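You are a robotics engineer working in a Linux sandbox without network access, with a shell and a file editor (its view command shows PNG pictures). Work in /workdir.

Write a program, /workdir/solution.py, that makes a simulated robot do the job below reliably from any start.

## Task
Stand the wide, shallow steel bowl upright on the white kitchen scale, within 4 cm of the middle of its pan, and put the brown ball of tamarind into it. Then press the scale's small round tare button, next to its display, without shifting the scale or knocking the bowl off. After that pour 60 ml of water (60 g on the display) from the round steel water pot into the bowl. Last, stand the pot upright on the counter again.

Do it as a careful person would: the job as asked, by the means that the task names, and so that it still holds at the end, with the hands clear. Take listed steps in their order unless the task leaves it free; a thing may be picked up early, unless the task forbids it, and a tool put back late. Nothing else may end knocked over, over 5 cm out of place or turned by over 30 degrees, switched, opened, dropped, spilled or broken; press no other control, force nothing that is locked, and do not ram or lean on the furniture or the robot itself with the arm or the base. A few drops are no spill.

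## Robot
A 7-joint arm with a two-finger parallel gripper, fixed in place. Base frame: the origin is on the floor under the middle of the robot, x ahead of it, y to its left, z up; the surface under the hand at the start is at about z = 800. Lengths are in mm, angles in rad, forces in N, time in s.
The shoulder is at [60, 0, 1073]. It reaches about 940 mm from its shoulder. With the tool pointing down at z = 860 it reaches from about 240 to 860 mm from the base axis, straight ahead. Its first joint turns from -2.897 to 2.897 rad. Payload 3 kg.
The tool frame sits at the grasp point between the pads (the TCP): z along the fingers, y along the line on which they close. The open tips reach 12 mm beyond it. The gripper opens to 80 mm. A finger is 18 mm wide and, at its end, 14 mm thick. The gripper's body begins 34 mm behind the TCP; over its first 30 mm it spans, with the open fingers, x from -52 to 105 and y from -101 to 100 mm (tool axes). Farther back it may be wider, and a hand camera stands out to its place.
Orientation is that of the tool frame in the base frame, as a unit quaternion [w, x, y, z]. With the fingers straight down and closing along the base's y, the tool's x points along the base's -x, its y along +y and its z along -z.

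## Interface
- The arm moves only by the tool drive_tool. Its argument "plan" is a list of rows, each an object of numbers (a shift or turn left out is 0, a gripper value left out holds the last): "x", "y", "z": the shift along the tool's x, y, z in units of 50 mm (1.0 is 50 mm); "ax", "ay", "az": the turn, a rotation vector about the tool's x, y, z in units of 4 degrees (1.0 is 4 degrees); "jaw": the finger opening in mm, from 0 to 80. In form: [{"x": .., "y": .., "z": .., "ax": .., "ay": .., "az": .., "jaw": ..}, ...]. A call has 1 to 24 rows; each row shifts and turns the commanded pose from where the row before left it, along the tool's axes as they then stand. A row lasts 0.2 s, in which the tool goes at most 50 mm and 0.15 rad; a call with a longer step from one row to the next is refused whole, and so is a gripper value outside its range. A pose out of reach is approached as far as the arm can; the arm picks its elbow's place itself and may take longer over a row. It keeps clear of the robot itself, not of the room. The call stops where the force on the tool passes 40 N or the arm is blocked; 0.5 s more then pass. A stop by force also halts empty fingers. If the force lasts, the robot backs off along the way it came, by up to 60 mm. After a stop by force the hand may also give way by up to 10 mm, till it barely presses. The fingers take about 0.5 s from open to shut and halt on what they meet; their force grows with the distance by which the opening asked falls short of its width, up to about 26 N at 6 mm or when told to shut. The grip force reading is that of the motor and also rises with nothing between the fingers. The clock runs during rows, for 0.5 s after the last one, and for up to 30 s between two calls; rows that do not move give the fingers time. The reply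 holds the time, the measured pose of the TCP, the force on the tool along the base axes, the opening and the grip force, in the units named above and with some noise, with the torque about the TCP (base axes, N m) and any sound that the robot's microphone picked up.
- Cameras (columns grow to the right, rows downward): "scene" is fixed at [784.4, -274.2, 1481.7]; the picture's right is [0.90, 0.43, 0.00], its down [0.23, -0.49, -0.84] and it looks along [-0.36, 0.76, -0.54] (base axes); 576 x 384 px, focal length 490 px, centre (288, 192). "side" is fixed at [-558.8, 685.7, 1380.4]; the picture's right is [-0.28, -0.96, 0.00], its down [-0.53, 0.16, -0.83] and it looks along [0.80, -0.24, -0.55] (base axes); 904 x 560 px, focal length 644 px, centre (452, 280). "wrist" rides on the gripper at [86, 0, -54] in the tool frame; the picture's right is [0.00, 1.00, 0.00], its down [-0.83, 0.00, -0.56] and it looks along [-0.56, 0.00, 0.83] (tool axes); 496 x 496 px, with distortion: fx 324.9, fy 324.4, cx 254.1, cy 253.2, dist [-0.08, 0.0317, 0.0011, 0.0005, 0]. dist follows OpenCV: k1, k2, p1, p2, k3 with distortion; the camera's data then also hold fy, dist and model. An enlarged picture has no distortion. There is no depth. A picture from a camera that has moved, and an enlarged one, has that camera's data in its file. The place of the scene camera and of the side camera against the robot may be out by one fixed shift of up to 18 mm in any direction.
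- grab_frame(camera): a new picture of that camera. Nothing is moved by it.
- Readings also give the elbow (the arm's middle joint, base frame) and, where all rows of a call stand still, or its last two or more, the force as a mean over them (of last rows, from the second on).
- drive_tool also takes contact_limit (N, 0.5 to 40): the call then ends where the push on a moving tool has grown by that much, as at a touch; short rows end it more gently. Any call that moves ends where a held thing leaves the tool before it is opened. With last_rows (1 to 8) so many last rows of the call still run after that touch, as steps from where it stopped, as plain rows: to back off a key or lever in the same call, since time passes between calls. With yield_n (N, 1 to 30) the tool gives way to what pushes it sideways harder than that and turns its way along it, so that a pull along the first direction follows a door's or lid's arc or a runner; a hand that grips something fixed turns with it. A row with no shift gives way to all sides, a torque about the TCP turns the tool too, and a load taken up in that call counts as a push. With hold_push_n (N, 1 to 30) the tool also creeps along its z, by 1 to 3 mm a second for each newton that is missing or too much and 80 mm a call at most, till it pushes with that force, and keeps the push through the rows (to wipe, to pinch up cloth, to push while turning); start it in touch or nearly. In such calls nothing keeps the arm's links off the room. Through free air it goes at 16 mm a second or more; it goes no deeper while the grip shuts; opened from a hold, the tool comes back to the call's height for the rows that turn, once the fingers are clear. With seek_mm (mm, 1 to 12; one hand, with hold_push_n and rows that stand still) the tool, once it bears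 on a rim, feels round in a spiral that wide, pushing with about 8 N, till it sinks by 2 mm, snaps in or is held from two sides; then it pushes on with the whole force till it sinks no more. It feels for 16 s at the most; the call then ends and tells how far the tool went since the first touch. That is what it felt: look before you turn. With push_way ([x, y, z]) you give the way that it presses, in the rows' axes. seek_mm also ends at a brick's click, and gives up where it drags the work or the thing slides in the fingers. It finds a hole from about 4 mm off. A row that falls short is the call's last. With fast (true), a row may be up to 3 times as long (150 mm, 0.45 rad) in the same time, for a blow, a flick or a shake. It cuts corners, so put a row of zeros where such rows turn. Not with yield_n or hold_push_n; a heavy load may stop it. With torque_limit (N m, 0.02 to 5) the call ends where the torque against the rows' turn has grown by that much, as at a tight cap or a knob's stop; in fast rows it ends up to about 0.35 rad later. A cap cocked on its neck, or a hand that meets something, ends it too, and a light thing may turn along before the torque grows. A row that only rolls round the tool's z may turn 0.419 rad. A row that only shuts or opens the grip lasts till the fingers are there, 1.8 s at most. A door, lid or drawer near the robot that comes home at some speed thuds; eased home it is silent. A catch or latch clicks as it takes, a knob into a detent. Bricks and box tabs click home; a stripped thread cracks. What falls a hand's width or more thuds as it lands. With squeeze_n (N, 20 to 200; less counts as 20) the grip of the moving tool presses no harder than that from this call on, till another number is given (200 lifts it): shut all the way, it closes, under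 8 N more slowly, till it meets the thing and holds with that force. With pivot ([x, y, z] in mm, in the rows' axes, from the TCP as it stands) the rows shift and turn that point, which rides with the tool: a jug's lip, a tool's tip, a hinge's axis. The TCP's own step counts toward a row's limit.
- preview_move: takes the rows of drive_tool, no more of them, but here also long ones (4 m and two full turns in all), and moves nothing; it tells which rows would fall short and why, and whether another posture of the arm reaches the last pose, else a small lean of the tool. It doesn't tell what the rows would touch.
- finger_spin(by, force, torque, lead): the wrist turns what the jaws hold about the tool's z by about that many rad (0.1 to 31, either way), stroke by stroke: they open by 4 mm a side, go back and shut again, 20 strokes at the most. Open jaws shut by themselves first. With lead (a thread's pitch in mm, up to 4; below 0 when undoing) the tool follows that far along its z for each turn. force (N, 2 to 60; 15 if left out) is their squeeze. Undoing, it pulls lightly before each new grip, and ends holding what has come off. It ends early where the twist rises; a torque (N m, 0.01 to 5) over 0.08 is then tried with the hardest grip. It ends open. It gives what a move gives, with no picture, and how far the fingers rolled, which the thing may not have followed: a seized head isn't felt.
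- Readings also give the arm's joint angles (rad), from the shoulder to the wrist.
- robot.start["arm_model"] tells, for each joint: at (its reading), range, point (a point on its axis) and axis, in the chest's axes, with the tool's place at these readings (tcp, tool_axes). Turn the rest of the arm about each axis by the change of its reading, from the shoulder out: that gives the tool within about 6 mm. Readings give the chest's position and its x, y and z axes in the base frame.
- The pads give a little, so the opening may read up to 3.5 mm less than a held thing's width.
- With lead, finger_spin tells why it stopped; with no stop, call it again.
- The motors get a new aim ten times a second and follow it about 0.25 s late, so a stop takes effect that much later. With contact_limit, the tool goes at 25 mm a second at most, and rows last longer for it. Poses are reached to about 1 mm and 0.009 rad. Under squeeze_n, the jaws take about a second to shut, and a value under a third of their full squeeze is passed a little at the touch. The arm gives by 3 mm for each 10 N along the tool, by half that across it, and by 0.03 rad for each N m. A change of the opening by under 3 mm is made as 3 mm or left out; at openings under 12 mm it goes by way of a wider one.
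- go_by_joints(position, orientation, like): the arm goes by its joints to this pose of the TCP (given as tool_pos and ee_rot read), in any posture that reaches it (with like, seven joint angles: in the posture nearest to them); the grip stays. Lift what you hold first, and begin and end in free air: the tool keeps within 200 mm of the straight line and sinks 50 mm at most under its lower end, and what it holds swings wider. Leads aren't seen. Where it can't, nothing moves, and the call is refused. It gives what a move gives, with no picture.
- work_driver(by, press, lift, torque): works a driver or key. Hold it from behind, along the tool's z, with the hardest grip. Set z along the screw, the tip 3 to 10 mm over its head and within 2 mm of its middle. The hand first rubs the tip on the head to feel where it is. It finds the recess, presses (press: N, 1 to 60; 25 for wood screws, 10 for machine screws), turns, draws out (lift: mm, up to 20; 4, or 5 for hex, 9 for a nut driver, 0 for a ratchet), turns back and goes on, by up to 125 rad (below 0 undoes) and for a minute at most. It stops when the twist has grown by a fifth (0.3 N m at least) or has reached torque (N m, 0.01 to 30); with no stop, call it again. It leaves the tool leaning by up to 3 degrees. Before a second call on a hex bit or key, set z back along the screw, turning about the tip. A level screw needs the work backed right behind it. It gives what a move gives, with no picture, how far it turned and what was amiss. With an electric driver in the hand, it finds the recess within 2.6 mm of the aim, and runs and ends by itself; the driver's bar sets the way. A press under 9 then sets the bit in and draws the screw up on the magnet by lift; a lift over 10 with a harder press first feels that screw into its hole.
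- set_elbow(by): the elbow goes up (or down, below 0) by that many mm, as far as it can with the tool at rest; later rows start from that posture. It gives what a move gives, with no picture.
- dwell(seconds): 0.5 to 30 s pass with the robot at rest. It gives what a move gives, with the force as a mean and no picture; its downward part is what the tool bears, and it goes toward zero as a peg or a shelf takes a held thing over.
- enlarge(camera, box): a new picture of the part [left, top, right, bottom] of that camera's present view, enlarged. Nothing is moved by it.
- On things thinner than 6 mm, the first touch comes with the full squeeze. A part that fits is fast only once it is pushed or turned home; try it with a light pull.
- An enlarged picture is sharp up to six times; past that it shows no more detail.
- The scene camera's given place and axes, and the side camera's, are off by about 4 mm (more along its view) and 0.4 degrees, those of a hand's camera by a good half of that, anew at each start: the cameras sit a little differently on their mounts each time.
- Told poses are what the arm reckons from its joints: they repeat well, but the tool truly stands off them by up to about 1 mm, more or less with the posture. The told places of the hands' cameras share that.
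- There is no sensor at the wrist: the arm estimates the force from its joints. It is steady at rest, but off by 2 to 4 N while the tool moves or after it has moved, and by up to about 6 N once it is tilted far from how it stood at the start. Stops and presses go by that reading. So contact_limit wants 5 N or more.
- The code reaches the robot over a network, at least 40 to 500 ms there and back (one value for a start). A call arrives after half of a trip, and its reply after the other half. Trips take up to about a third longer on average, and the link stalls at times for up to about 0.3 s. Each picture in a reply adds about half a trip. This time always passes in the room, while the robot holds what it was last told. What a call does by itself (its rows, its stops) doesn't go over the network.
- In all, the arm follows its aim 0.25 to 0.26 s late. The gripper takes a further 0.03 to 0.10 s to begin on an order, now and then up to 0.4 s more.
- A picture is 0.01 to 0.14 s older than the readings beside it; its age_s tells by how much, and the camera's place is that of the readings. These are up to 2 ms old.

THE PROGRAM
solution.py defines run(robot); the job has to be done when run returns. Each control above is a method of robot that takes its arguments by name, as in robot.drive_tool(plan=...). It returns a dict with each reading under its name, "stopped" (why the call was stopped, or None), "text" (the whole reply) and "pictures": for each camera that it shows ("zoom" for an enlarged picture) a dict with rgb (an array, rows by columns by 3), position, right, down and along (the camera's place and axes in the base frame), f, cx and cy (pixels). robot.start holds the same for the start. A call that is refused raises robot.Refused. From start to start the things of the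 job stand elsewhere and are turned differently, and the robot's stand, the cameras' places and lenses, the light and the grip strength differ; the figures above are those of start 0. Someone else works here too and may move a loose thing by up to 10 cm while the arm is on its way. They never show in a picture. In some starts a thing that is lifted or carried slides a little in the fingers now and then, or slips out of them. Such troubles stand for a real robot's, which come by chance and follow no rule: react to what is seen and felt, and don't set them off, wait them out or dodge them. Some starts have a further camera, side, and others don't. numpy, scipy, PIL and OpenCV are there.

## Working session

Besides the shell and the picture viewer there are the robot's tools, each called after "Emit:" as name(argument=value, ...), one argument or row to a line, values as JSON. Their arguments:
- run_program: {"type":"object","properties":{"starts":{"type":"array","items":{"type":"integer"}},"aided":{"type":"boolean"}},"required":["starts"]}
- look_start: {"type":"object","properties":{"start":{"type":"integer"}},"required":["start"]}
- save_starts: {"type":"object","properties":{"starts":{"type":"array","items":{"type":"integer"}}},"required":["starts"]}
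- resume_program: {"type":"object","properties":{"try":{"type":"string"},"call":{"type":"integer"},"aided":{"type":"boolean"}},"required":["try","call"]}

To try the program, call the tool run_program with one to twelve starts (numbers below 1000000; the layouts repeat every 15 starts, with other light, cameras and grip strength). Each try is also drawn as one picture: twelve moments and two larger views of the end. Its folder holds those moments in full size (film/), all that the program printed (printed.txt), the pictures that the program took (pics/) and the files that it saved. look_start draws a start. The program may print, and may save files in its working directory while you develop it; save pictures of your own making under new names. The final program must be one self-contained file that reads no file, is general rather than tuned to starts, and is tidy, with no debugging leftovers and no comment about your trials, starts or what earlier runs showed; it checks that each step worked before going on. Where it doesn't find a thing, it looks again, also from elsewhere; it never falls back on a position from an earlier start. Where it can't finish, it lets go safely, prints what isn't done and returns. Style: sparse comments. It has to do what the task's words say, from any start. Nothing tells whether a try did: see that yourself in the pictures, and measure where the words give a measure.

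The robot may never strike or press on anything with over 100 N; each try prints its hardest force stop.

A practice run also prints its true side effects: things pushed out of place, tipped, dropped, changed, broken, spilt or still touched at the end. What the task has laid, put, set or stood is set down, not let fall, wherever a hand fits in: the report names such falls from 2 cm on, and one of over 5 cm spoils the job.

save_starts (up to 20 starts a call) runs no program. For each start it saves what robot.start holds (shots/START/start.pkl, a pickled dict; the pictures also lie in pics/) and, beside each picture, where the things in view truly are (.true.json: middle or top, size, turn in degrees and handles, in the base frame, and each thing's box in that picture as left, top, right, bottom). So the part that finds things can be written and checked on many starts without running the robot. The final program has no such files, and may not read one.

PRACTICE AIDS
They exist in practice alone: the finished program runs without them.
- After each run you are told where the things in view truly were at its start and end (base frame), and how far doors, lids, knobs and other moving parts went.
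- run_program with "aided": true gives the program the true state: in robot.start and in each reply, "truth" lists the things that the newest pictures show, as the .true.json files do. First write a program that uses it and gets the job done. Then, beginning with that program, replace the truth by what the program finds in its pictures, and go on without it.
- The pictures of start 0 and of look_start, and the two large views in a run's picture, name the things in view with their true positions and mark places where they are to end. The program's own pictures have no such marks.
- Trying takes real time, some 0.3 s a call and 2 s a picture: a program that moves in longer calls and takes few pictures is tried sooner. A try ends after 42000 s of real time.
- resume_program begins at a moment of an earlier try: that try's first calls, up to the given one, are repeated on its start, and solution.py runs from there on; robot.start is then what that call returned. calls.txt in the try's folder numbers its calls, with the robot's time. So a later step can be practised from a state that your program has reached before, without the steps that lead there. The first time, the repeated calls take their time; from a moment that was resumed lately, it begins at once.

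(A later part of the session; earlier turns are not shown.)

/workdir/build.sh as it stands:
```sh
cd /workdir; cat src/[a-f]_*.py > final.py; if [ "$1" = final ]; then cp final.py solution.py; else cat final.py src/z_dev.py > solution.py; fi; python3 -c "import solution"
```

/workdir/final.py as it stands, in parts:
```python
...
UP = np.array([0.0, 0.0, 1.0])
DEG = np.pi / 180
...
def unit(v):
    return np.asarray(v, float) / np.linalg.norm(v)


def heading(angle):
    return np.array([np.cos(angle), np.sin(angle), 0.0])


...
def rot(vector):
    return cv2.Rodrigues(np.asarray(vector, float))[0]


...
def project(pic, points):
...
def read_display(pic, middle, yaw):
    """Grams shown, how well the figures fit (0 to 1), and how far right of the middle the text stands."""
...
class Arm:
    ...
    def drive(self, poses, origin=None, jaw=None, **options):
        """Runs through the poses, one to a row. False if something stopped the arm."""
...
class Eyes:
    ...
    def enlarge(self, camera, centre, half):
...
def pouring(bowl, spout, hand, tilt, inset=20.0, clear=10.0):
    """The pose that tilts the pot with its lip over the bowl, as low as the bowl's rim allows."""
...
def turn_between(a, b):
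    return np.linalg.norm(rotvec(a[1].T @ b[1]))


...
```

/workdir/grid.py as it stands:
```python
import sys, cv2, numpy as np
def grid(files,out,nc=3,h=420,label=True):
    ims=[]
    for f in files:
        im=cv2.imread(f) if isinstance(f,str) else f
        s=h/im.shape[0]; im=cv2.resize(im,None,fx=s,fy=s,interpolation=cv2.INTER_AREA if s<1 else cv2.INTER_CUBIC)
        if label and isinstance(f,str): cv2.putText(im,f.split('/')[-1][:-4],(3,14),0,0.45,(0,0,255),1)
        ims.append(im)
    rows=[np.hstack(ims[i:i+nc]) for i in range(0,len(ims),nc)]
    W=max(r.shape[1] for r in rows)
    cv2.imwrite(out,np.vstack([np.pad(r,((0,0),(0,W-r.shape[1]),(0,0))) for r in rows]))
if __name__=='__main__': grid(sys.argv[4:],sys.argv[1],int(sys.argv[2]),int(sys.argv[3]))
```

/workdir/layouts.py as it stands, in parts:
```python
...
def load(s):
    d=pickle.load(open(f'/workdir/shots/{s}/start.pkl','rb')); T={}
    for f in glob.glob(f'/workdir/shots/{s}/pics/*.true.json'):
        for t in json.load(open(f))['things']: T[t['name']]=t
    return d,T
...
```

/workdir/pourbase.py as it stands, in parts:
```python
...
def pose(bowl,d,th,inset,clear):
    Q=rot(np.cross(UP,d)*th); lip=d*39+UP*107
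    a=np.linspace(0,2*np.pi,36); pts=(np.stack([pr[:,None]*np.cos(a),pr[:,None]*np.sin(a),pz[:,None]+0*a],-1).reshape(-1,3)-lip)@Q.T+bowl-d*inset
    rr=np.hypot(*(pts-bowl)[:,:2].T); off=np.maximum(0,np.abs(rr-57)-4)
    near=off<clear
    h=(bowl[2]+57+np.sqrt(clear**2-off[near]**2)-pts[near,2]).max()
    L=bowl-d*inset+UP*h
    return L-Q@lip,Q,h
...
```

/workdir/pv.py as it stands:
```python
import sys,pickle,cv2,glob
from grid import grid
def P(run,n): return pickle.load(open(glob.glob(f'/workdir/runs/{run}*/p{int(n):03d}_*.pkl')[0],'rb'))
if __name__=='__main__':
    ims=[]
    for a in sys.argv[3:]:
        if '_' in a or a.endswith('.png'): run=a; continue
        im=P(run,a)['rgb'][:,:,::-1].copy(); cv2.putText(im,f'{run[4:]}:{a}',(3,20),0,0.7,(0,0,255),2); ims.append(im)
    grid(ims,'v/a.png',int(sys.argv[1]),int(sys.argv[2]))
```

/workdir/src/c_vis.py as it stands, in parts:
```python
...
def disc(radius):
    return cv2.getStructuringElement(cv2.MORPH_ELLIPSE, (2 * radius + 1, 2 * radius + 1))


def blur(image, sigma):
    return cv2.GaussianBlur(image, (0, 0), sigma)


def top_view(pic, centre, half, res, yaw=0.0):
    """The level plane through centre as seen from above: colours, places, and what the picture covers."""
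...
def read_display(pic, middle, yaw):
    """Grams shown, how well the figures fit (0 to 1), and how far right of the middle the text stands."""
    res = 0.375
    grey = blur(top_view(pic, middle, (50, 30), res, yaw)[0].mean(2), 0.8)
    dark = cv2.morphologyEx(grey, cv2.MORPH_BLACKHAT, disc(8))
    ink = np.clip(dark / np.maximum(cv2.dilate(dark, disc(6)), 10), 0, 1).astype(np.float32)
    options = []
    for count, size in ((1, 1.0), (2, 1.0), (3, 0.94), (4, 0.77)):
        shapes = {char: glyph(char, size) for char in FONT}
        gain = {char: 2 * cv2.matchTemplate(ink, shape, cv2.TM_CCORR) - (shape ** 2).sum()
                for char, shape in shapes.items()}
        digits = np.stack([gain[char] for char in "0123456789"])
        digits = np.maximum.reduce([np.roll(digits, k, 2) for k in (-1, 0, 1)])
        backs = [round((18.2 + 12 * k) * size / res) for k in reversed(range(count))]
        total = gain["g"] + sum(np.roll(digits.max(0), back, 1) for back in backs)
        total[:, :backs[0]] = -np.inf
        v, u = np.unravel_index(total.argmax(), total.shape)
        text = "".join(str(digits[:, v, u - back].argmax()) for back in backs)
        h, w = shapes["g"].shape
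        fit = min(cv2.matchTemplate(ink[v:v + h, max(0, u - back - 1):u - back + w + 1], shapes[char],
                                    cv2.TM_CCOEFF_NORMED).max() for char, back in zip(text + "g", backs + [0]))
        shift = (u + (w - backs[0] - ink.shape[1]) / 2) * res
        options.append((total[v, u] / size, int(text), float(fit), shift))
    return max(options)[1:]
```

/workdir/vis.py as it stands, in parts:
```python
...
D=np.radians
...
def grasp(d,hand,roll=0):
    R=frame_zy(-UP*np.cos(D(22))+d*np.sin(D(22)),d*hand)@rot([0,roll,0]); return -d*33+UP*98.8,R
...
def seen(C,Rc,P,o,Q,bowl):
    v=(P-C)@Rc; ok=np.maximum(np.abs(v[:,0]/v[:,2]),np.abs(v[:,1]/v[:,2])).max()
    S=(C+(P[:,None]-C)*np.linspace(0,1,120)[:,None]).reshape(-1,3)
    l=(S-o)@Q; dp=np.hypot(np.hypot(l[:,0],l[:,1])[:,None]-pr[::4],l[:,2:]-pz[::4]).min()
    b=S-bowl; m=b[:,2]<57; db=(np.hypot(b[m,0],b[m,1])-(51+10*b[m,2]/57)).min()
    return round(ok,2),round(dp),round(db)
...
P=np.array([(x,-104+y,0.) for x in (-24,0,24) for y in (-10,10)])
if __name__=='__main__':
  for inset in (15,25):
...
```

```bash
cd /workdir && cat > pl.py <<'EOF'
import sys,re,glob
for run in sys.argv[1:]:
  for d in sorted(glob.glob(f'/workdir/runs/{run}')):
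    out=[]; on=False
    for l in open(d+'/log.txt'):
        if ' tip ' in l: on=True; t=eval(l.split('tip')[1]); out.append(f'|{max(t):.1f}' if len(t)>1 or 1 else '')
        elif on and ' read ' in l:
            v=eval(l[l.index('['):]); out.append(f'{v[0]:.0f}' + ('' if v[1]>0.75 and v[2]<4.5 else f'({v[1]:.2f},{v[2]:.0f},{l.split()[2][1:4]})'))
        elif on and 'NEXT' in l: out.append('NEXT'+l.split()[-1])
    s=' '.join(out); s=re.sub(r'(\|\d+\.\d 0 )+(\|\d+\.\d 0 )',r'..\2',s)
    print(d.split('/')[-1],s)
EOF
python3 pl.py '015_*'; for s in 1 2 3 10; do echo == $s; grep -B7 " pinch" runs/015_start$s/log.txt | sed -E 's/.*gap ([0-9.]+ [0-9.]+).*/\1/' | tr '\n' ';'; echo; done; grep -B3 -A3 "STOP" runs/015_start3/log.txt | grep -B3 -A3 -v "changed by\|^--\|gap" | grep -B2 -A2 "STOP.*40" | cut -c1-330
```

```text
015_start1 |45.0 0 0 ..|57.5 0 |60.0 5 |62.5 28 |55.5 26 27 |63.8 30 28 29 |65.1 33 40 40 |66.0 50 50 |66.3 57 57 |66.4 61 61 |0.0 61 61 NEXTNone
015_start10 |45.0 0(0.74,1,041) 7(-0.35,2,042) 0 0(0.73,1,044) 7(-0.35,2,045) 0 ..|62.5 0 |65.0 14 |67.5 35 |60.5 29 27 29 28 |68.8 33 34 |70.0 44 45 |70.6 51 51 |70.9 56 55 |71.0 59 58 |71.1 67 67 |0.0 67 67 NEXTNone
015_start2 |45.0 0 0 ..|65.0 0 |67.5 20 |60.5 22 20 12 7 0
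015_start3 |45.0 0 0 |47.5 0 |50.0 3(0.69,-1,042) 3(0.56,5,043) 0 |52.5 0(0.75,-1,045) 0(0.67,5,046) 0 ..|60.0 0 |62.5 18 |55.5 18 7 5 2 0
== 1
55.0 0.1;53.3 0.0;53.0 0.1;51.6 0.1;49.9 0.7;49.2 2.1;47.8 6.1;  61.8 pinch 50.0 50.83790629331055;
== 2
48.0 0.1;46.4 0.1;45.5 0.1;44.4 0.1;42.7 0.2;42.0 1.9;41.4 4.0;  61.8 pinch 44.0 42.59999999999998;--;48.0 0.0;47.1 0.0;46.0 0.1;45.1 0.1;43.3 0.1;42.5 0.5;37.4 19.1;  94.9 pinch 44.4 50.53182002655764;--;46.9 0.2;45.3 0.0;44.4 0.1;42.7 0.0;41.8 0.0;40.7 0.1;35.9 20.9; 122.3 pinch 42.7 49.758787419082026;--;45.1 0.0;44.0 0.3;42.9 0.1;42.0 0.2;40.0 0.0;39.2 0.8;35.2 20.7; 149.1 pinch 41.5 48.434042547690446;--;42.0 0.1;40.7 0.2;39.6 0.1;38.7 0.0;37.6 0.3;36.7 2.8;36.3 4.2; 179.0 pinch 40.8 37.14628612062491;
== 3
47.0 0.0;46.0 0.0;45.0 0.1;43.9 0.1;42.9 0.2;41.6 0.8;40.4 3.3;  54.2 pinch 43.4 41.658965343808646;--;46.4 0.5;45.1 0.1;44.1 0.1;42.8 0.2;41.8 0.2;40.9 1.8;40.1 5.0;  82.8 pinch 45.2 41.8582771618652;
== 10
  48.8 spot tamarind p019_wrist True [-16.7 835.8 800. ] err [0.3 2.8];70.0 0.1;  50.9 spot tamarind p020_wrist True [-17.7 837.5 800. ] err [-0.7  4.5];70.0 0.0;  52.6 spot tamarind p021_wrist True [-15.4 837.6 800. ] err [1.6 4.6];70.0 0.2;41.4 4.5;  56.7 pinch 36.0 43.25;--;52.2 0.0;50.2 0.3;48.9 0.2;47.9 0.2;47.4 1.2;46.5 2.9;45.4 10.6;  88.1 pinch 48.0 49.89999999999998;
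 107.9 follow True
 110.1   #83 drive 5 [383.8 117.8 847.1] gap 0.0 29.5 F [0.0, -1.2, -1.5] q [ 1.6 -0.3 -1.4  2.9 -0.2  0.3 -1.3] 
 112.9   #84 drive 15 [383.7 117.9 832.8] gap 0.3 1.1 F [-2.0, -2.3, 1.9] q [ 1.8 -0.2 -1.6  2.9 -0.1  0.2 -1.4] STOP stopped in row 12: the force on the tool passed its limit at 40 N (the readings are from after the stop); the commanded pose is now the measured one heard: click
 114.7   #85 drive 6 [382.6 117.9 942.4] gap 0.0 0.1 F [-0.8, 0.5, -1.4] q [ 1.  -0.6 -0.9  2.9 -0.4  0.7 -1.1] 
```

```bash
cd /workdir && awk '$1>60 && $1<128' runs/015_start2/log.txt | grep -v "rim \|fit_scale\|spot scale\|spot bowl" | sed -E 's/ q \[[^]]*\]//' | cut -c1-260 | grep -v "gap 4[4-9]" | head -48
```

```text
  60.7   #44 drive 2 [301.1 715.8 821.4] gap 42.0 1.9 F [1.5, -0.5, 0.1] 
  61.8   #45 drive 2 [301.  715.7 821.4] gap 41.4 4.0 F [1.6, -0.6, 0.0] 
  61.8 pinch 44.0 42.59999999999998
  63.0   #46 drive 7 [301.1 715.9 844.4] gap 40.0 0.2 F [0.2, 0.3, 0.5] STOP stopped in row 3: the held thing left the tool; the commanded pose is now the measured one
  69.9   #50 drive 7 [ 259.3  472.8 1030.4] gap 80.1 0.1 F [0.8, -0.2, 1.8] 
  69.9 has_tamarind False
  69.9 NEXT 1
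  73.9   #52 drive 9 [302.8 716.  962.9] gap 70.0 0.1 F [0.3, 0.7, 0.4] 
  73.9 spot tamarind p022_wrist True [302.1 716.4 800. ] err [-0.9 -0.6]
  76.6   #54 drive 4 [303.2 716.  870.2] gap 70.0 0.1 F [-0.1, -0.2, 3.4] 
  76.6 spot tamarind p023_wrist True [301.6 716.5 800. ] err [-1.4 -0.5]
  79.6   #56 drive 5 [302.5 715.8 821.6] gap 70.0 0.0 F [1.2, 0.0, 1.4] 
  87.4   #62 drive 2 [302.5 715.8 821.6] gap 43.3 0.1 F [1.1, -0.2, 1.3] 
  93.3   #63 drive 2 [302.6 715.8 821.6] gap 42.5 0.5 F [1.3, -0.1, 1.3] 
  94.9   #64 drive 2 [302.6 715.8 821.7] gap 37.4 19.1 F [1.1, 0.1, 1.4] STOP stopped in row 2: the held thing left the tool; the commanded pose is now the measured one
  94.9 pinch 44.4 50.53182002655764
  97.0   #65 drive 7 [302.5 716.4 916. ] gap 40.7 0.1 F [0.5, 0.0, -1.1] 
 102.5   #68 drive 9 [ 259.8  472.  1029.9] gap 79.6 0.0 F [0.7, 0.3, 0.6] 
 102.5 has_tamarind False
 102.5 NEXT 1
 106.0   #70 drive 9 [302.9 717.  960.2] gap 69.7 0.1 F [1.0, -0.5, 0.5] 
 106.0 spot tamarind p025_wrist True [301.4 716.  800. ] err [-0.6 -1. ]
 107.8   #72 drive 3 [301.7 716.4 870.7] gap 69.7 0.1 F [0.8, -0.8, 1.1] 
 107.8 spot tamarind p026_wrist True [301.1 716.3 800. ] err [-0.9 -0.7]
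 110.9   #74 drive 5 [302.3 716.5 821.8] gap 69.7 0.1 F [0.4, 0.4, 2.5] 
 118.0   #79 drive 2 [302.3 716.5 821.9] gap 42.7 0.0 F [1.1, 0.4, 1.7] 
 119.7   #80 drive 2 [302.3 716.5 821.9] gap 41.8 0.0 F [1.0, 0.4, 1.6] 
 120.8   #81 drive 2 [302.3 716.5 821.9] gap 40.7 0.1 F [1.0, 0.4, 1.6] 
 122.3   #82 drive 2 [302.3 716.5 821.9] gap 35.9 20.9 F [1.2, 0.7, 1.9] STOP stopped in row 2: the held thing left the tool; the commanded pose is now the measured one
 122.3 pinch 42.7 49.758787419082026
 124.4   #83 drive 7 [303.  715.7 915.9] gap 39.2 0.0 F [1.7, 0.1, -1.2] 
```

View /workdir/runs/015_start2/film.png

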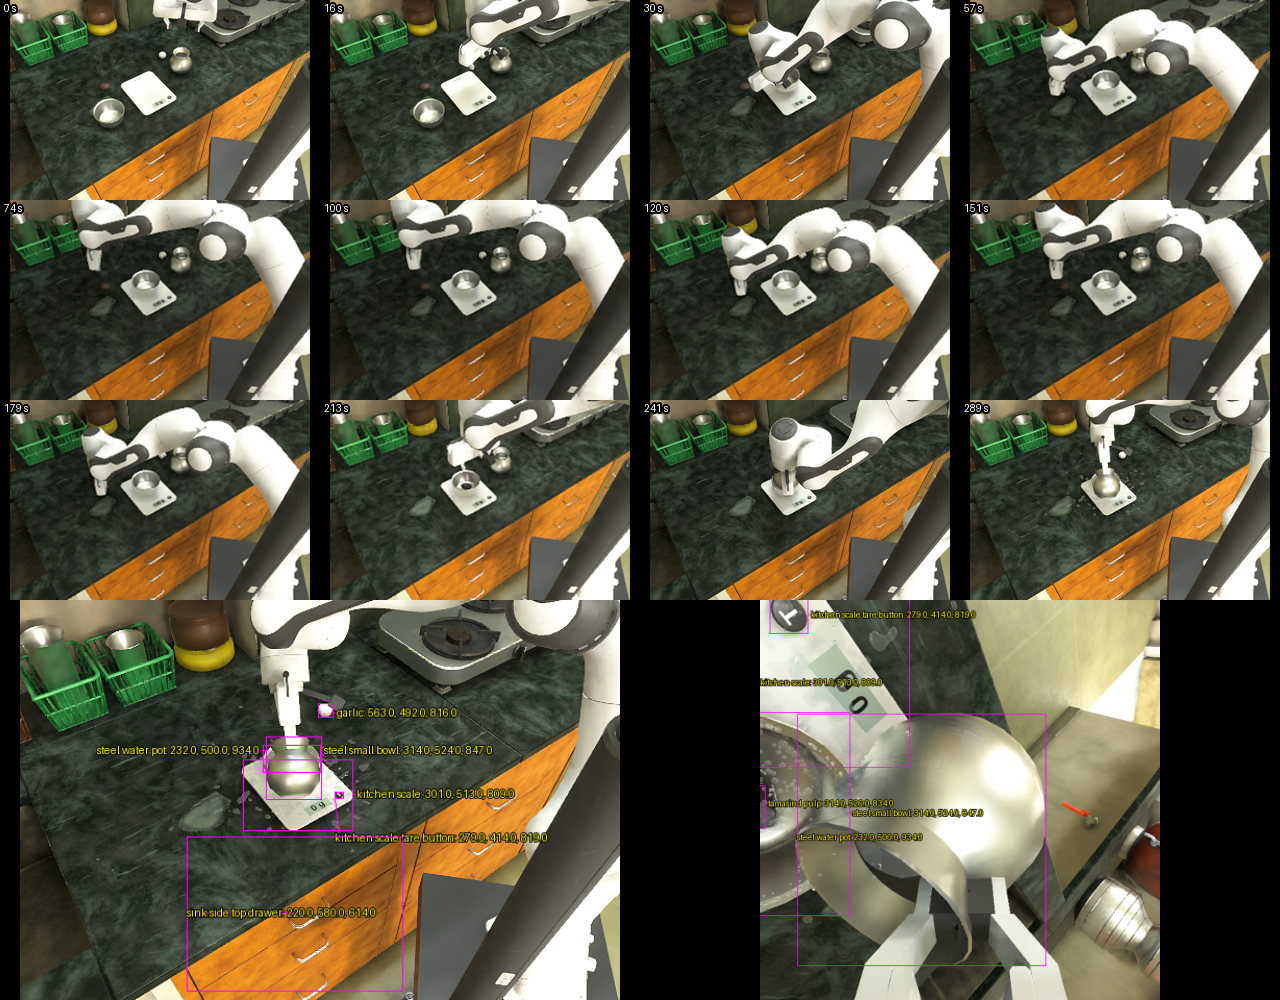

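```bash
cd /workdir; grep " read " runs/015_start2/log.txt | tail -7; n=$(grep " read " runs/015_start2/log.txt | tail -6 | sed -E 's/.* p0*([0-9]+)_.*/\1/' | tr '\n' ' '); python3 pv.py 3 400 015_start2 $n
```

```text
 264.4     read p058_zoom [0.0, 0.96, -1.5]
 266.2     read p059_zoom [20.0, 0.93, -1.88]
 272.3     read p060_zoom [22.0, 0.94, -1.5]
 276.4     read p061_zoom [20.0, 0.94, -1.5]
 280.5     read p062_zoom [12.0, 0.96, -1.5]
 284.7     read p063_zoom [7.0, 0.91, -1.5]
 288.9     read p064_zoom [0.0, 0.95, -1.5]
```

View /workdir/v/a.png

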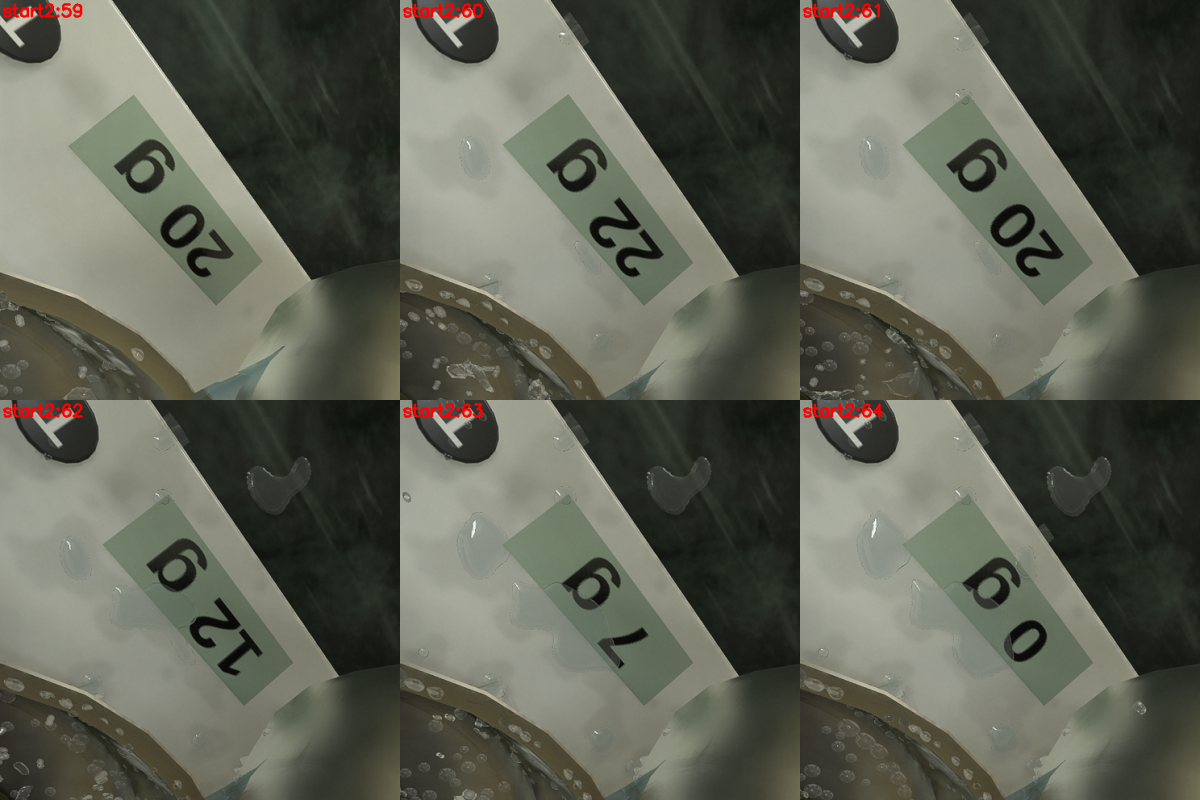

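```bash
cd /workdir && grep -A400 "tip \[67.5\]" runs/015_start10/log.txt | grep "#\|tip\|GRAMS" | sed -E 's/ F \[.*//' | head -24 | cut -c1-100; cat > exp_wait.py <<'EOF'
def run(robot):
    out=[]; side=robot.grab_frame(camera='side')['pictures']['side']
    for k in range(12):
        u,v=project(side,BOWL+[0,0,40]); h=135*side['f']/((BOWL-side['position'])@side['along'])
        z=robot.enlarge(camera='side',box=[int(u-h),int(v-h),int(u+h),int(v+h)])['pictures']['zoom']
        w=robot.grab_frame(camera='wrist')['pictures']['wrist']
        cv2.imwrite(f's{k:02d}.png',z['rgb'][...,::-1]); cv2.imwrite(f'w{k:02d}.png',w['rgb'][...,::-1])
        out.append(read_display(w,DISP,YAW)[0]); t=robot.dwell(seconds=1.5)['time']
    print(t,out)
EOF
(cat final.py; echo "BOWL=np.array([403,590,818.]);YAW=7*DEG;DISP=np.array([405,568,818.])+rot(UP*YAW)@[0,-86,0]"; cat exp_wait.py) > solution.py
```

```text
 181.6 tip [67.5]
 183.7   #136 drive 6 [436.9 536.6 984.1] gap 5.5 26.7
 183.7 tip [60.5]
 199.0 GRAMS 28
 202.9   #145 drive 15 [436.2 538.1 984.5] gap 5.5 27.3
 202.9 tip [68.8, 68.8, 61.8]
 209.4 GRAMS 34
 213.2   #150 drive 15 [436.1 538.6 983.5] gap 5.5 26.6
 213.2 tip [70.02, 70.02, 63.02]
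 219.8 GRAMS 45
 223.6   #155 drive 15 [435.  539.6 983.5] gap 5.5 27.1
 223.6 tip [70.63, 70.63, 63.63]
 230.1 GRAMS 51
 233.9   #160 drive 15 [435.2 539.7 983. ] gap 5.5 26.5
 233.9 tip [70.91, 70.91, 63.91]
 240.5 GRAMS 55
 244.3   #165 drive 15 [435.1 539.8 983.8] gap 5.5 27.2
 244.3 tip [71.01, 71.01, 64.01]
 250.9 GRAMS 58
 254.8   #170 drive 15 [435.4 539.5 983. ] gap 5.5 27.1
 254.8 tip [71.11, 71.11, 64.11]
 261.4 GRAMS 67
 266.6   #175 drive 22 [455.6 513.3 985.1] gap 5.5 27.9
 266.6 tip [0.0]
```

Emit:
resume_program(
  try="015_start10",
  call=150,
)

```text
start 10: the program ran to its end; ended at 245 s after 37 calls; force stops 0; side effects: grinder lota tipped; grinder lota is still touched; picture: runs/016_start10/film.png
truly, at the start (base frame, mm): steel small bowl middle [173.0, 463.0, 829.0], turned 38.0 degrees; kitchen scale pan top [403.0, 586.0, 818.0], turned 7.0 degrees; tamarind pulp middle [-17.0, 833.0, 812.0], turned -34.0 degrees; kitchen scale tare button middle [470.0, 490.0, 819.0], slid to -0.0 (shut 0.0, open 2.0); steel water pot middle [709.0, 509.0, 854.0], turned 56.0 degrees; granite counter top [400.0, 640.0, 800.0], turned 0.0 degrees; kitchen scale middle [405.0, 568.0, 809.0], turned 7.0 degrees
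truly, at the end (base frame, mm): steel small bowl middle [403.0, 590.0, 847.0], turned 23.0 degrees; kitchen scale pan top [403.0, 586.0, 818.0], turned 7.0 degrees; tamarind pulp middle [405.0, 586.0, 834.0], turned -1.0 degrees; kitchen scale tare button middle [470.0, 490.0, 819.0], slid to -0.0 (shut 0.0, open 2.0); steel water pot middle [452.0, 519.0, 933.0], turned 177.0 degrees; granite counter top [400.0, 640.0, 800.0], turned 0.0 degrees; kitchen scale middle [405.0, 568.0, 809.0], turned 7.0 degrees; garlic middle [568.0, 720.0, 816.0], turned 0.0 degrees; sink side top drawer middle [295.0, 516.0, 614.0], slid to 0.0 (shut 0.0, open 368.0)
truly, parts that move: kitchen scale tare button slides from 0 (shut) to 2 (open) mm: -0 at the start, -0 to 1.5 on the way, -0 at the end; sink side top drawer slides from 0 (shut) to 368 (open) mm: 0 at the start, 0 to 0 on the way, 0 at the end; sink side middle drawer slides from 0 (shut) to 368 (open) mm: 0 at the start, 0 to 0 on the way, 0 at the end
245.0 [43, 44, 44, 45, 45, 45, 44, 45, 46, 44, 45, 44]
```

```bash
cd /workdir; ls runs | tail -3; python3 grid.py v/a.png 3 400 runs/016_start10/s0[0,5].png runs/016_start10/s11.png runs/016_start10/w0[0,5].png runs/016_start10/w11.png
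```

```text
015_start2
015_start3
016_start10
```

View /workdir/v/a.png

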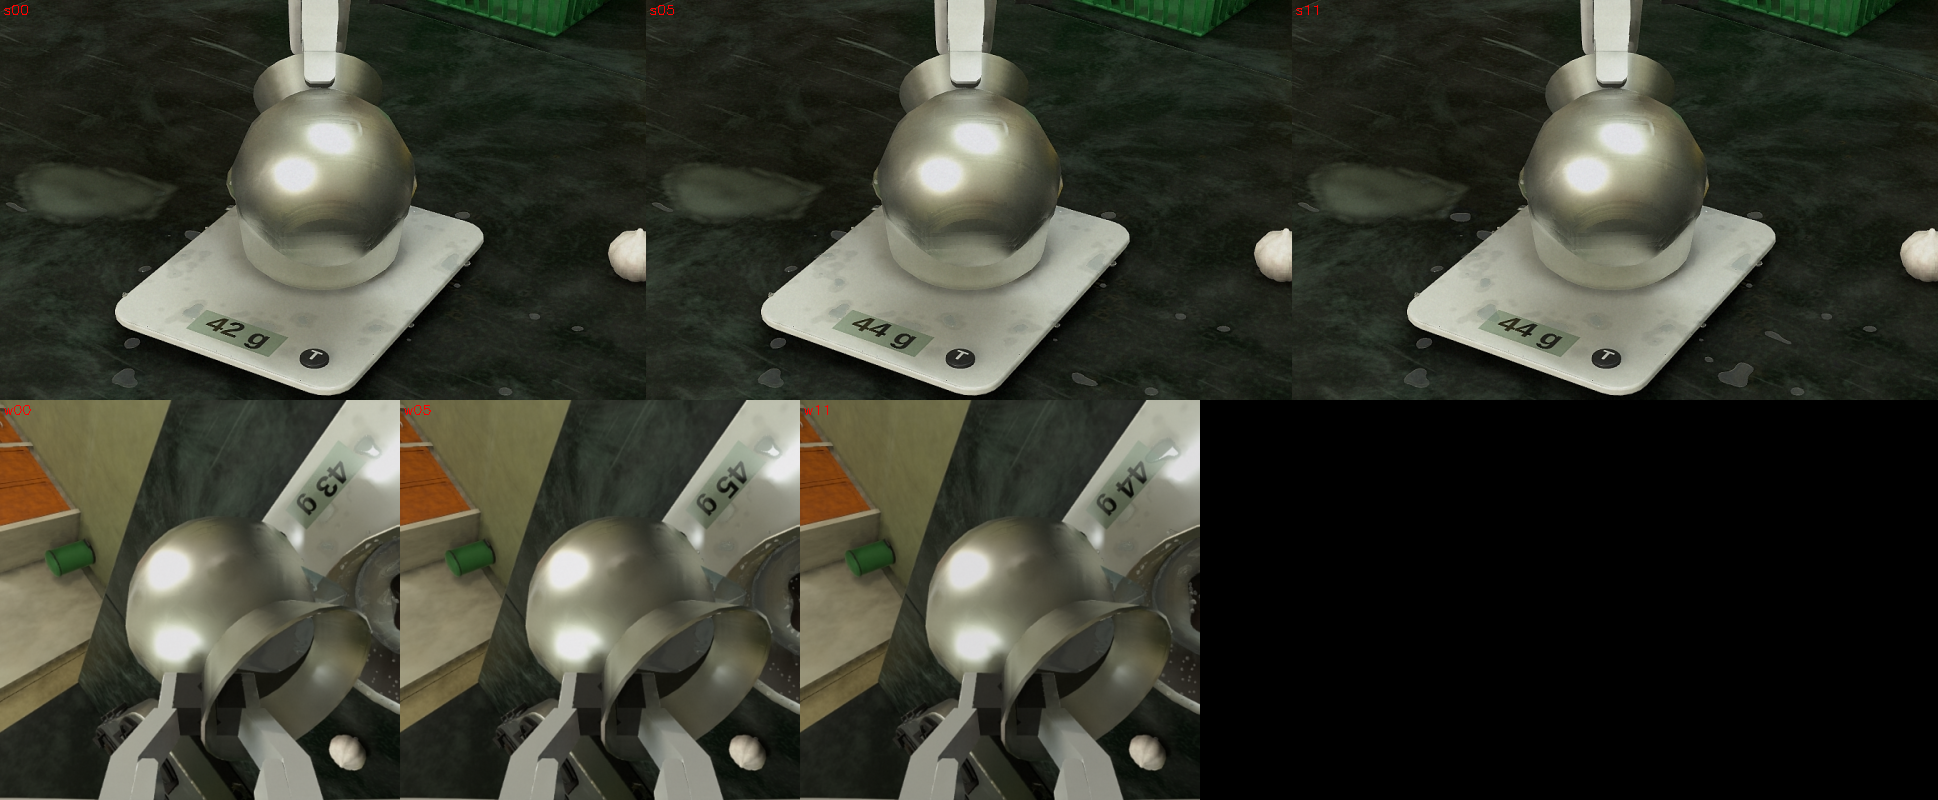

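```bash
cd /workdir && cat > exp_wait.py <<'EOF'
def run(robot):
    out=[]; side=robot.grab_frame(camera='side')['pictures']['side']; scene=robot.grab_frame(camera='scene')['pictures']['scene']
    arm=Arm(robot); x=arm.pose[1][:,0]; spout=unit(np.cross(x,UP))*HANDS; f=lambda t: pouring(BOWL,spout,HANDS,t)
    print(np.round(f(T0)[0]-arm.pose[0]),round(turn_between(f(T0),arm.pose),2))
    def zoom(cam,pic,half,name):
        u,v=project(pic,BOWL+[0,0,30]); h=half*pic['f']/((BOWL-pic['position'])@pic['along'])
        z=robot.enlarge(camera=cam,box=[int(u-h),int(v-h),int(u+h),int(v+h)])['pictures']['zoom']
        cv2.imwrite(name+'.png',z['rgb'][...,::-1]); return z
    t=T0; k=0
    for end,n in LEGS:
        arm.drive([f(a) for a in np.linspace(t,end,int(abs(end-t)/3)+2)[1:]],f(t)); t=end; out.append(f'|{end}')
        for i in range(n):
            out.append(read_display(zoom('side',side,135,f's{k:02d}'),DISP,YAW)[0]); robot.dwell(seconds=1.5); k+=1
        zoom('scene',scene,70,f'c{k:02d}')
    print(*out)
EOF
(cat final.py; echo "BOWL=np.array([403,590,818.]);YAW=7*DEG;DISP=np.array([405,568,818.])+rot(UP*YAW)@[0,-86,0];HANDS=1;T0=63.02;LEGS=[(62,2),(45,4),(0,5)]"; cat exp_wait.py) > solution.py
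```

```text
(no output)
```

Emit:
resume_program(
  try="015_start10",
  call=150,
)

```text
start 10: the program ran to its end; ended at 247 s after 30 calls; force stops 0; side effects: grinder lota is still touched; picture: runs/017_start10/film.png
truly, at the start (base frame, mm): steel small bowl middle [173.0, 463.0, 829.0], turned 38.0 degrees; kitchen scale pan top [403.0, 586.0, 818.0], turned 7.0 degrees; tamarind pulp middle [-17.0, 833.0, 812.0], turned -34.0 degrees; kitchen scale tare button middle [470.0, 490.0, 819.0], slid to -0.0 (shut 0.0, open 2.0); steel water pot middle [709.0, 509.0, 854.0], turned 56.0 degrees; granite counter top [400.0, 640.0, 800.0], turned 0.0 degrees; kitchen scale middle [405.0, 568.0, 809.0], turned 7.0 degrees
truly, at the end (base frame, mm): steel small bowl middle [403.0, 590.0, 847.0], turned 23.0 degrees; kitchen scale pan top [403.0, 586.0, 818.0], turned 7.0 degrees; tamarind pulp middle [403.0, 586.0, 834.0], turned -1.0 degrees; kitchen scale tare button middle [470.0, 490.0, 819.0], slid to -0.0 (shut 0.0, open 2.0); steel water pot middle [436.0, 540.0, 939.0], turned 153.0 degrees; granite counter top [400.0, 640.0, 800.0], turned 0.0 degrees; kitchen scale middle [405.0, 568.0, 809.0], turned 7.0 degrees; garlic middle [568.0, 720.0, 816.0], turned 0.0 degrees; sink side top drawer middle [295.0, 516.0, 614.0], slid to 0.0 (shut 0.0, open 368.0)
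truly, parts that move: kitchen scale tare button slides from 0 (shut) to 2 (open) mm: -0 at the start, -0 to -0 on the way, -0 at the end; sink side top drawer slides from 0 (shut) to 368 (open) mm: 0 at the start, 0 to 0 on the way, 0 at the end
[ 3.  4. -0.] 0.0
|62 43 43 |45 44 43 45 45 |0 44 44 45 45 45
```

```bash
cd /workdir; python3 grid.py v/a.png 3 330 runs/017_start10/c*.png
```

```text
(no output)
```

View /workdir/v/a.png

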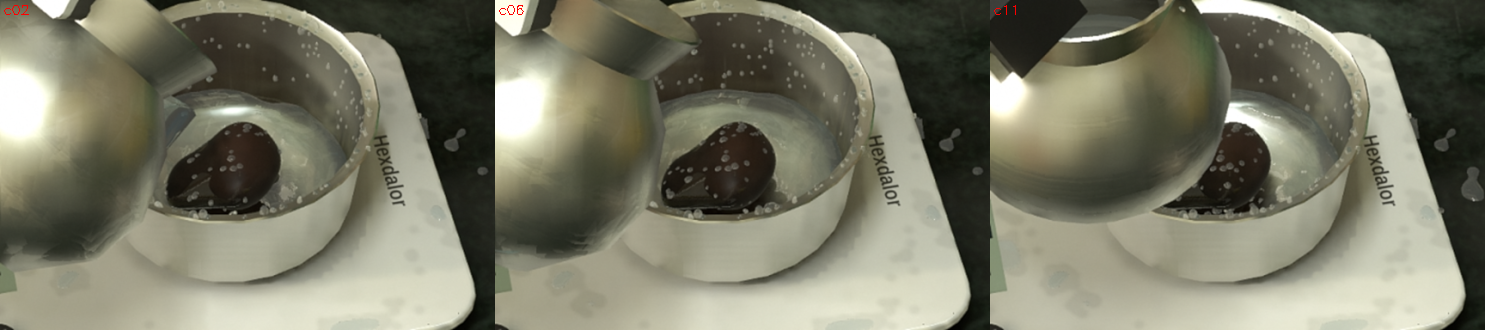

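```bash
cd /workdir
for s in 3 10; do echo == $s; grep -A7 " pinch" runs/015_start$s/log.txt | grep "#\|pinch" | sed -E 's/ q \[[^]]*\]//; s/; the commanded.*//' | cut -c1-170; done; grep -h "STOP.*click\|heard" runs/01[45]*/log.txt | sed -E 's/ q \[[^]]*\]//; s/\(the readings.*measured one//; s/; the commanded.*one//' | cut -c1-230; grep -h "spot pot" runs/015*/log.txt | wc -l; grep -h "rim .* 39.0" runs/015*/log.txt | grep "907" | awk '{print $5}' | tr '\n' ' '
```

```text
== 3
  54.2 pinch 43.4 41.658965343808646
  55.2   #44 drive 7 [422.1 691.9 853.6] gap 39.6 0.1 F [-0.3, 1.0, -0.9] STOP stopped in row 3: the held thing left the tool
  56.2   #45 drive 1 [422.3 692.4 853.2] gap 45.6 0.0 F [1.2, 0.6, -1.5] 
  57.8   #46 drive 5 [421.9 692.  903.2] gap 45.6 0.1 F [0.2, 1.7, -3.0] 
  58.8   #47 drive 2 [422.1 692.4 949.7] gap 45.6 0.0 F [-0.7, 1.7, -0.3] 
  62.7   #48 drive 16 [ 363.1  175.2 1028.6] gap 79.6 0.1 F [1.6, 0.6, -1.5] 
  82.8 pinch 45.2 41.8582771618652
  84.8   #65 drive 7 [423.5 694.9 916.2] gap 40.1 5.3 F [-0.5, -0.7, -0.5] 
  90.2   #66 drive 24 [448.7 332.3 917.6] gap 40.1 5.0 F [1.9, 1.2, -2.7] 
  93.2   #67 drive 12 [412.5 232.1 916.5] gap 40.1 5.0 F [0.6, 0.5, -1.0] 
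  96.6   #69 drive 7 [413.6 231.1 852.2] gap 40.1 4.8 F [0.9, 0.6, -1.4] 
== 10
  56.7 pinch 36.0 43.25
  58.8   #41 drive 7 [-16.5 835.6 916. ] gap 41.4 4.8 F [-0.2, -1.2, 0.7] 
  61.7   #42 drive 24 [116.1 796.  916. ] gap 39.8 0.1 F [-1.2, -2.0, 0.7] STOP stopped in row 13: the held thing left the tool
  62.8   #43 drive 1 [116.4 795.9 915.8] gap 45.8 0.0 F [-0.3, -1.7, 1.1] 
  64.4   #44 drive 5 [115.5 787.8 965.6] gap 45.8 0.0 F [0.1, -2.2, 1.1] 
  69.8   #45 drive 24 [ 409.3  506.  1030.5] gap 79.6 0.1 F [1.0, -1.0, 0.0] 
  88.1 pinch 48.0 49.89999999999998
  90.2   #60 drive 7 [129.5 793.3 916. ] gap 45.8 6.2 F [0.1, -1.3, 0.3] 
  95.7   #61 drive 24 [397.8 585.8 916.2] gap 45.8 6.3 F [-0.2, -1.2, 0.2] 
  96.5   #62 drive 1 [399.6 585.5 917. ] gap 45.8 6.0 F [-0.2, -1.9, 0.0] 
  99.5   #64 drive 6 [398.8 584.6 861.5] gap 45.8 6.7 F [0.6, 0.1, 0.2] 
  93.6   #67 drive 14 [412.6 423.  833.1] gap 0.0 20.3 F [-1.7, 0.6, 2.6] STOP stopped in row 12: the force on the tool changed by as much as was asked; the commanded pose now lies on the row's line, as far along as the tool got h
  95.3   #66 drive 14 [276.5 358.4 833.1] gap 0.0 22.1 F [-0.5, 0.0, 3.3] STOP stopped in row 12: the force on the tool changed by as much as was asked; the commanded pose now lies on the row's line, as far along as the tool got h
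 117.2   #79 drive 15 [468.  487.2 832.9] gap 0.0 20.7 F [-1.7, -0.5, 3.8] STOP stopped in row 14: the force on the tool changed by as much as was asked; the commanded pose now lies on the row's line, as far along as the tool got 
 208.2   #139 drive 15 [280.3 414.1 833.7] gap 0.0 24.5 F [-0.7, 0.0, 3.6] STOP stopped in row 13: the force on the tool changed by as much as was asked; the commanded pose now lies on the row's line, as far along as the tool got 
 112.9   #84 drive 15 [383.7 117.9 832.8] gap 0.3 1.1 F [-2.0, -2.3, 1.9] STOP stopped in row 12: the force on the tool passed its limit at 40 N  heard: click
10
0.72 0.58 0.73 0.76 0.64 0.8 0.68 0.7 0.78 0.64 
```

```bash
cd /workdir && for s in 1 2 3 10; do awk '/spot pot/{c++} c==2' runs/015_start$s/log.txt | grep "drive 1 " | head -6 | sed -E 's/.*gap ([0-9.]+) .*/\1/' | tr '\n' ' '; echo; done; python3 pv.py 4 330 015_start3 41 42 45 43 015_start10 41 44 42 62
```

```text
3.6 27.8 
5.7 23.8 3.3 
5.8 23.8 2.8 
5.2 24.3 5.0 23.8 5.7 28.5 
```

View /workdir/v/a.png

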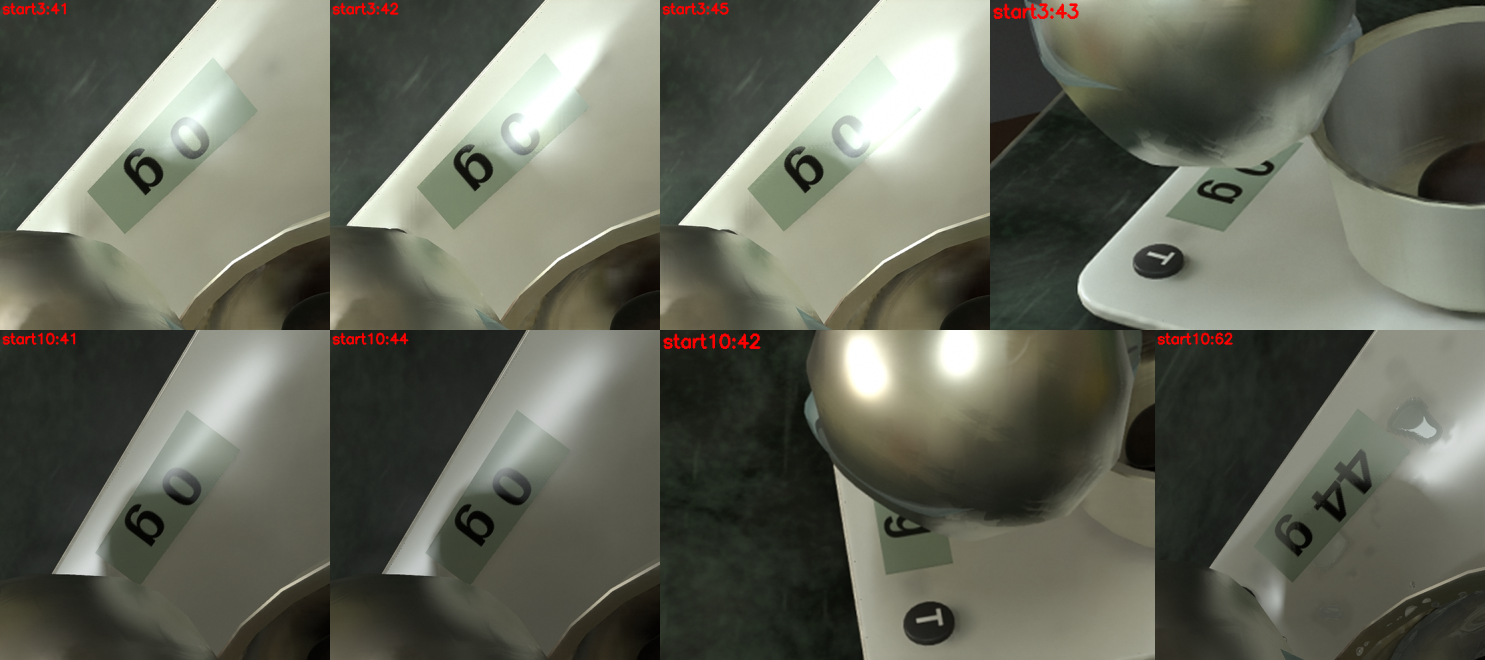

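```bash
cd /workdir && cat > ocr2.py <<'EOF'
import sys,glob,re,pickle; from final import *; import final
def cases(pat):
    for d in sorted(glob.glob(pat)):
        yaw=None
        for l in open(d+'/log.txt'):
            if 'fit_scale' in l and 'wrist' in l:
                m=re.search(r'\[(.*)\] (\S+)',l); c=np.array(m.group(1).split(),float); yaw=float(m.group(2))*DEG
            if ' read ' in l:
                p=pickle.load(open(d+'/'+l.split()[2]+'.pkl','rb')); yield d[5:]+':'+l.split()[2][1:4],p,c+rot(UP*yaw)@[0,-86,0],yaw,eval(l[l.index('['):])
if __name__=='__main__':
    fits=[]
    for n,p,c,yaw,old in cases(sys.argv[1]):
        new=read_display(p,c,yaw); fits.append(new[1])
        if new[0]!=old[0] or min(new[1],old[1])<0.86: print(n,old,np.round(new,2))
    print(len(fits),np.percentile(fits,[10,50,90]).round(2))
EOF
python3 - <<'EOF'
p='/workdir/src/c_vis.py'; s=open(p).read()
def rep(a,b):
    global s
    assert s.count(a)==1,(s.count(a),a); s=s.replace(a,b)
rep('''    grey = blur(top_view(pic, middle, (50, 30), res, yaw)[0].mean(2), 0.8)
    dark = cv2.morphologyEx(grey, cv2.MORPH_BLACKHAT, disc(8))
    ink = np.clip(dark / np.maximum(cv2.dilate(dark, disc(6)), 10), 0, 1).astype(np.float32)
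''','''    grey = np.log(blur(top_view(pic, middle, (50, 30), res, yaw)[0].mean(2), 0.8) + 30)
    dark = cv2.morphologyEx(grey, cv2.MORPH_BLACKHAT, disc(7))
    ink = np.clip(dark / np.maximum(cv2.dilate(dark, disc(6)), 0.1), 0, 1).astype(np.float32)
''')
rep('''        fit = min(cv2.matchTemplate(ink[v:v + h, max(0, u - back - 1):u - back + w + 1], shapes[char],
                                    cv2.TM_CCOEFF_NORMED).max() for char, back in zip(text + "g", backs + [0]))
''','''        fits = [cv2.matchTemplate(ink[v:v + h, max(0, u - back - 1):u - back + w + 1], shapes[char],
                                  cv2.TM_CCOEFF_NORMED).max() for char, back in zip(text + "g", backs + [0])]
        fit = min(*fits[:-1], fits[-1] + 0.2)
''')
open(p,'w').write(s)
EOF
sh build.sh; python3 ocr2.py 'runs/01[45]_*'; python3 - <<'EOF'
from vis import *
for ang in (15,20,30,40,45):
    bowl=np.zeros(3); d=heading(D(90+ang)); g,R=grasp(d,1,0); out=[]
    for t in (45,55,65,75):
        o,Q,h=pose(bowl,d,D(t),20,10); Rt=Q@R; C=o+Q@g+Rt@[86,0,-54]
        out.append(seen(C,Rt@cam,P,o,Q,bowl))
    print(ang,[(float(a),b,c) for a,b,c in out],C.round())
EOF
```

```text
015_start10:041 [0.0, 0.74, 1.12] [0.   0.7  1.12]
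015_start10:042 [7.0, -0.35, 1.88] [ 7.   -0.35 -8.62]
015_start10:044 [0.0, 0.73, 1.12] [0.   0.71 1.12]
015_start10:045 [7.0, -0.35, 1.88] [ 7.   -0.33 -8.62]
015_start10:047 [0.0, 0.83, 0.75] [0.   0.82 0.75]
015_start10:048 [0.0, 0.89, 1.5] [0.   0.85 1.5 ]
015_start3:039 [0.0, 0.78, -0.75] [ 0.    0.79 -0.75]
015_start3:040 [0.0, 0.77, -0.75] [ 0.    0.79 -0.75]
015_start3:041 [0.0, 0.86, -0.75] [ 0.    0.83 -0.75]
015_start3:042 [3.0, 0.69, -0.75] [ 3.    0.7  -0.75]
015_start3:043 [3.0, 0.56, 5.25] [ 3.    0.56 -6.75]
015_start3:045 [0.0, 0.75, -0.75] [ 0.    0.74 -0.75]
015_start3:046 [0.0, 0.67, 5.25] [ 0.    0.68 -6.75]
015_start3:048 [0.0, 0.87, -0.75] [ 0.    0.82 -0.75]
015_start3:052 [18.0, 0.88, -0.75] [18.    0.81 -0.75]
015_start3:054 [5.0, 0.86, -0.75] [ 5.    0.85 -0.75]
015_start3:056 [0.0, 0.88, -0.75] [ 0.    0.86 -0.38]
114 [0.82 0.94 0.96]
15 [(0.48, 1, 29), (0.47, 0, 24), (0.51, 0, 19), (0.6, 3, 13)] [-82. -26. 189.]
20 [(0.53, 0, 30), (0.52, 0, 26), (0.55, 2, 21), (0.65, 8, 15)] [-80. -33. 189.]
30 [(0.63, 3, 33), (0.62, 7, 29), (0.64, 13, 24), (0.75, 18, 19)] [-73. -46. 189.]
40 [(0.72, 12, 34), (0.72, 16, 31), (0.77, 23, 27), (0.89, 27, 23)] [-64. -58. 189.]
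45 [(0.77, 17, 35), (0.77, 21, 32), (0.84, 27, 28), (0.98, 32, 24)] [-58. -63. 189.]
```

```bash
cd /workdir && cat > t.py <<'EOF'
from ocr2 import *; from grid import grid
ims=[]
for n,p,c,yaw,old in cases('runs/015_*'):
    if n in ('015_start10:041','015_start3:039','015_start3:042','015_start3:052'):
        v=top_view(p,c,(50,30),0.375,yaw)[0]; grey=blur(v.mean(2),0.8)
        dark=cv2.morphologyEx(grey,cv2.MORPH_BLACKHAT,disc(8)); ink=np.clip(dark/np.maximum(cv2.dilate(dark,disc(6)),10),0,1)
        dark=cv2.morphologyEx(grey,cv2.MORPH_BLACKHAT,disc(8)); ink2=np.clip(dark/np.maximum(cv2.dilate(dark,disc(6)),np.maximum(10,0.45*cv2.dilate(dark,disc(22)))),0,1)
        ims+=[v[...,::-1].astype(np.uint8)]+[np.dstack([(i*255).astype(np.uint8)]*3) for i in (ink,ink2)]
grid(ims,'v/a.png',6,160)
EOF
python3 t.py
```

```text
(no output)
```

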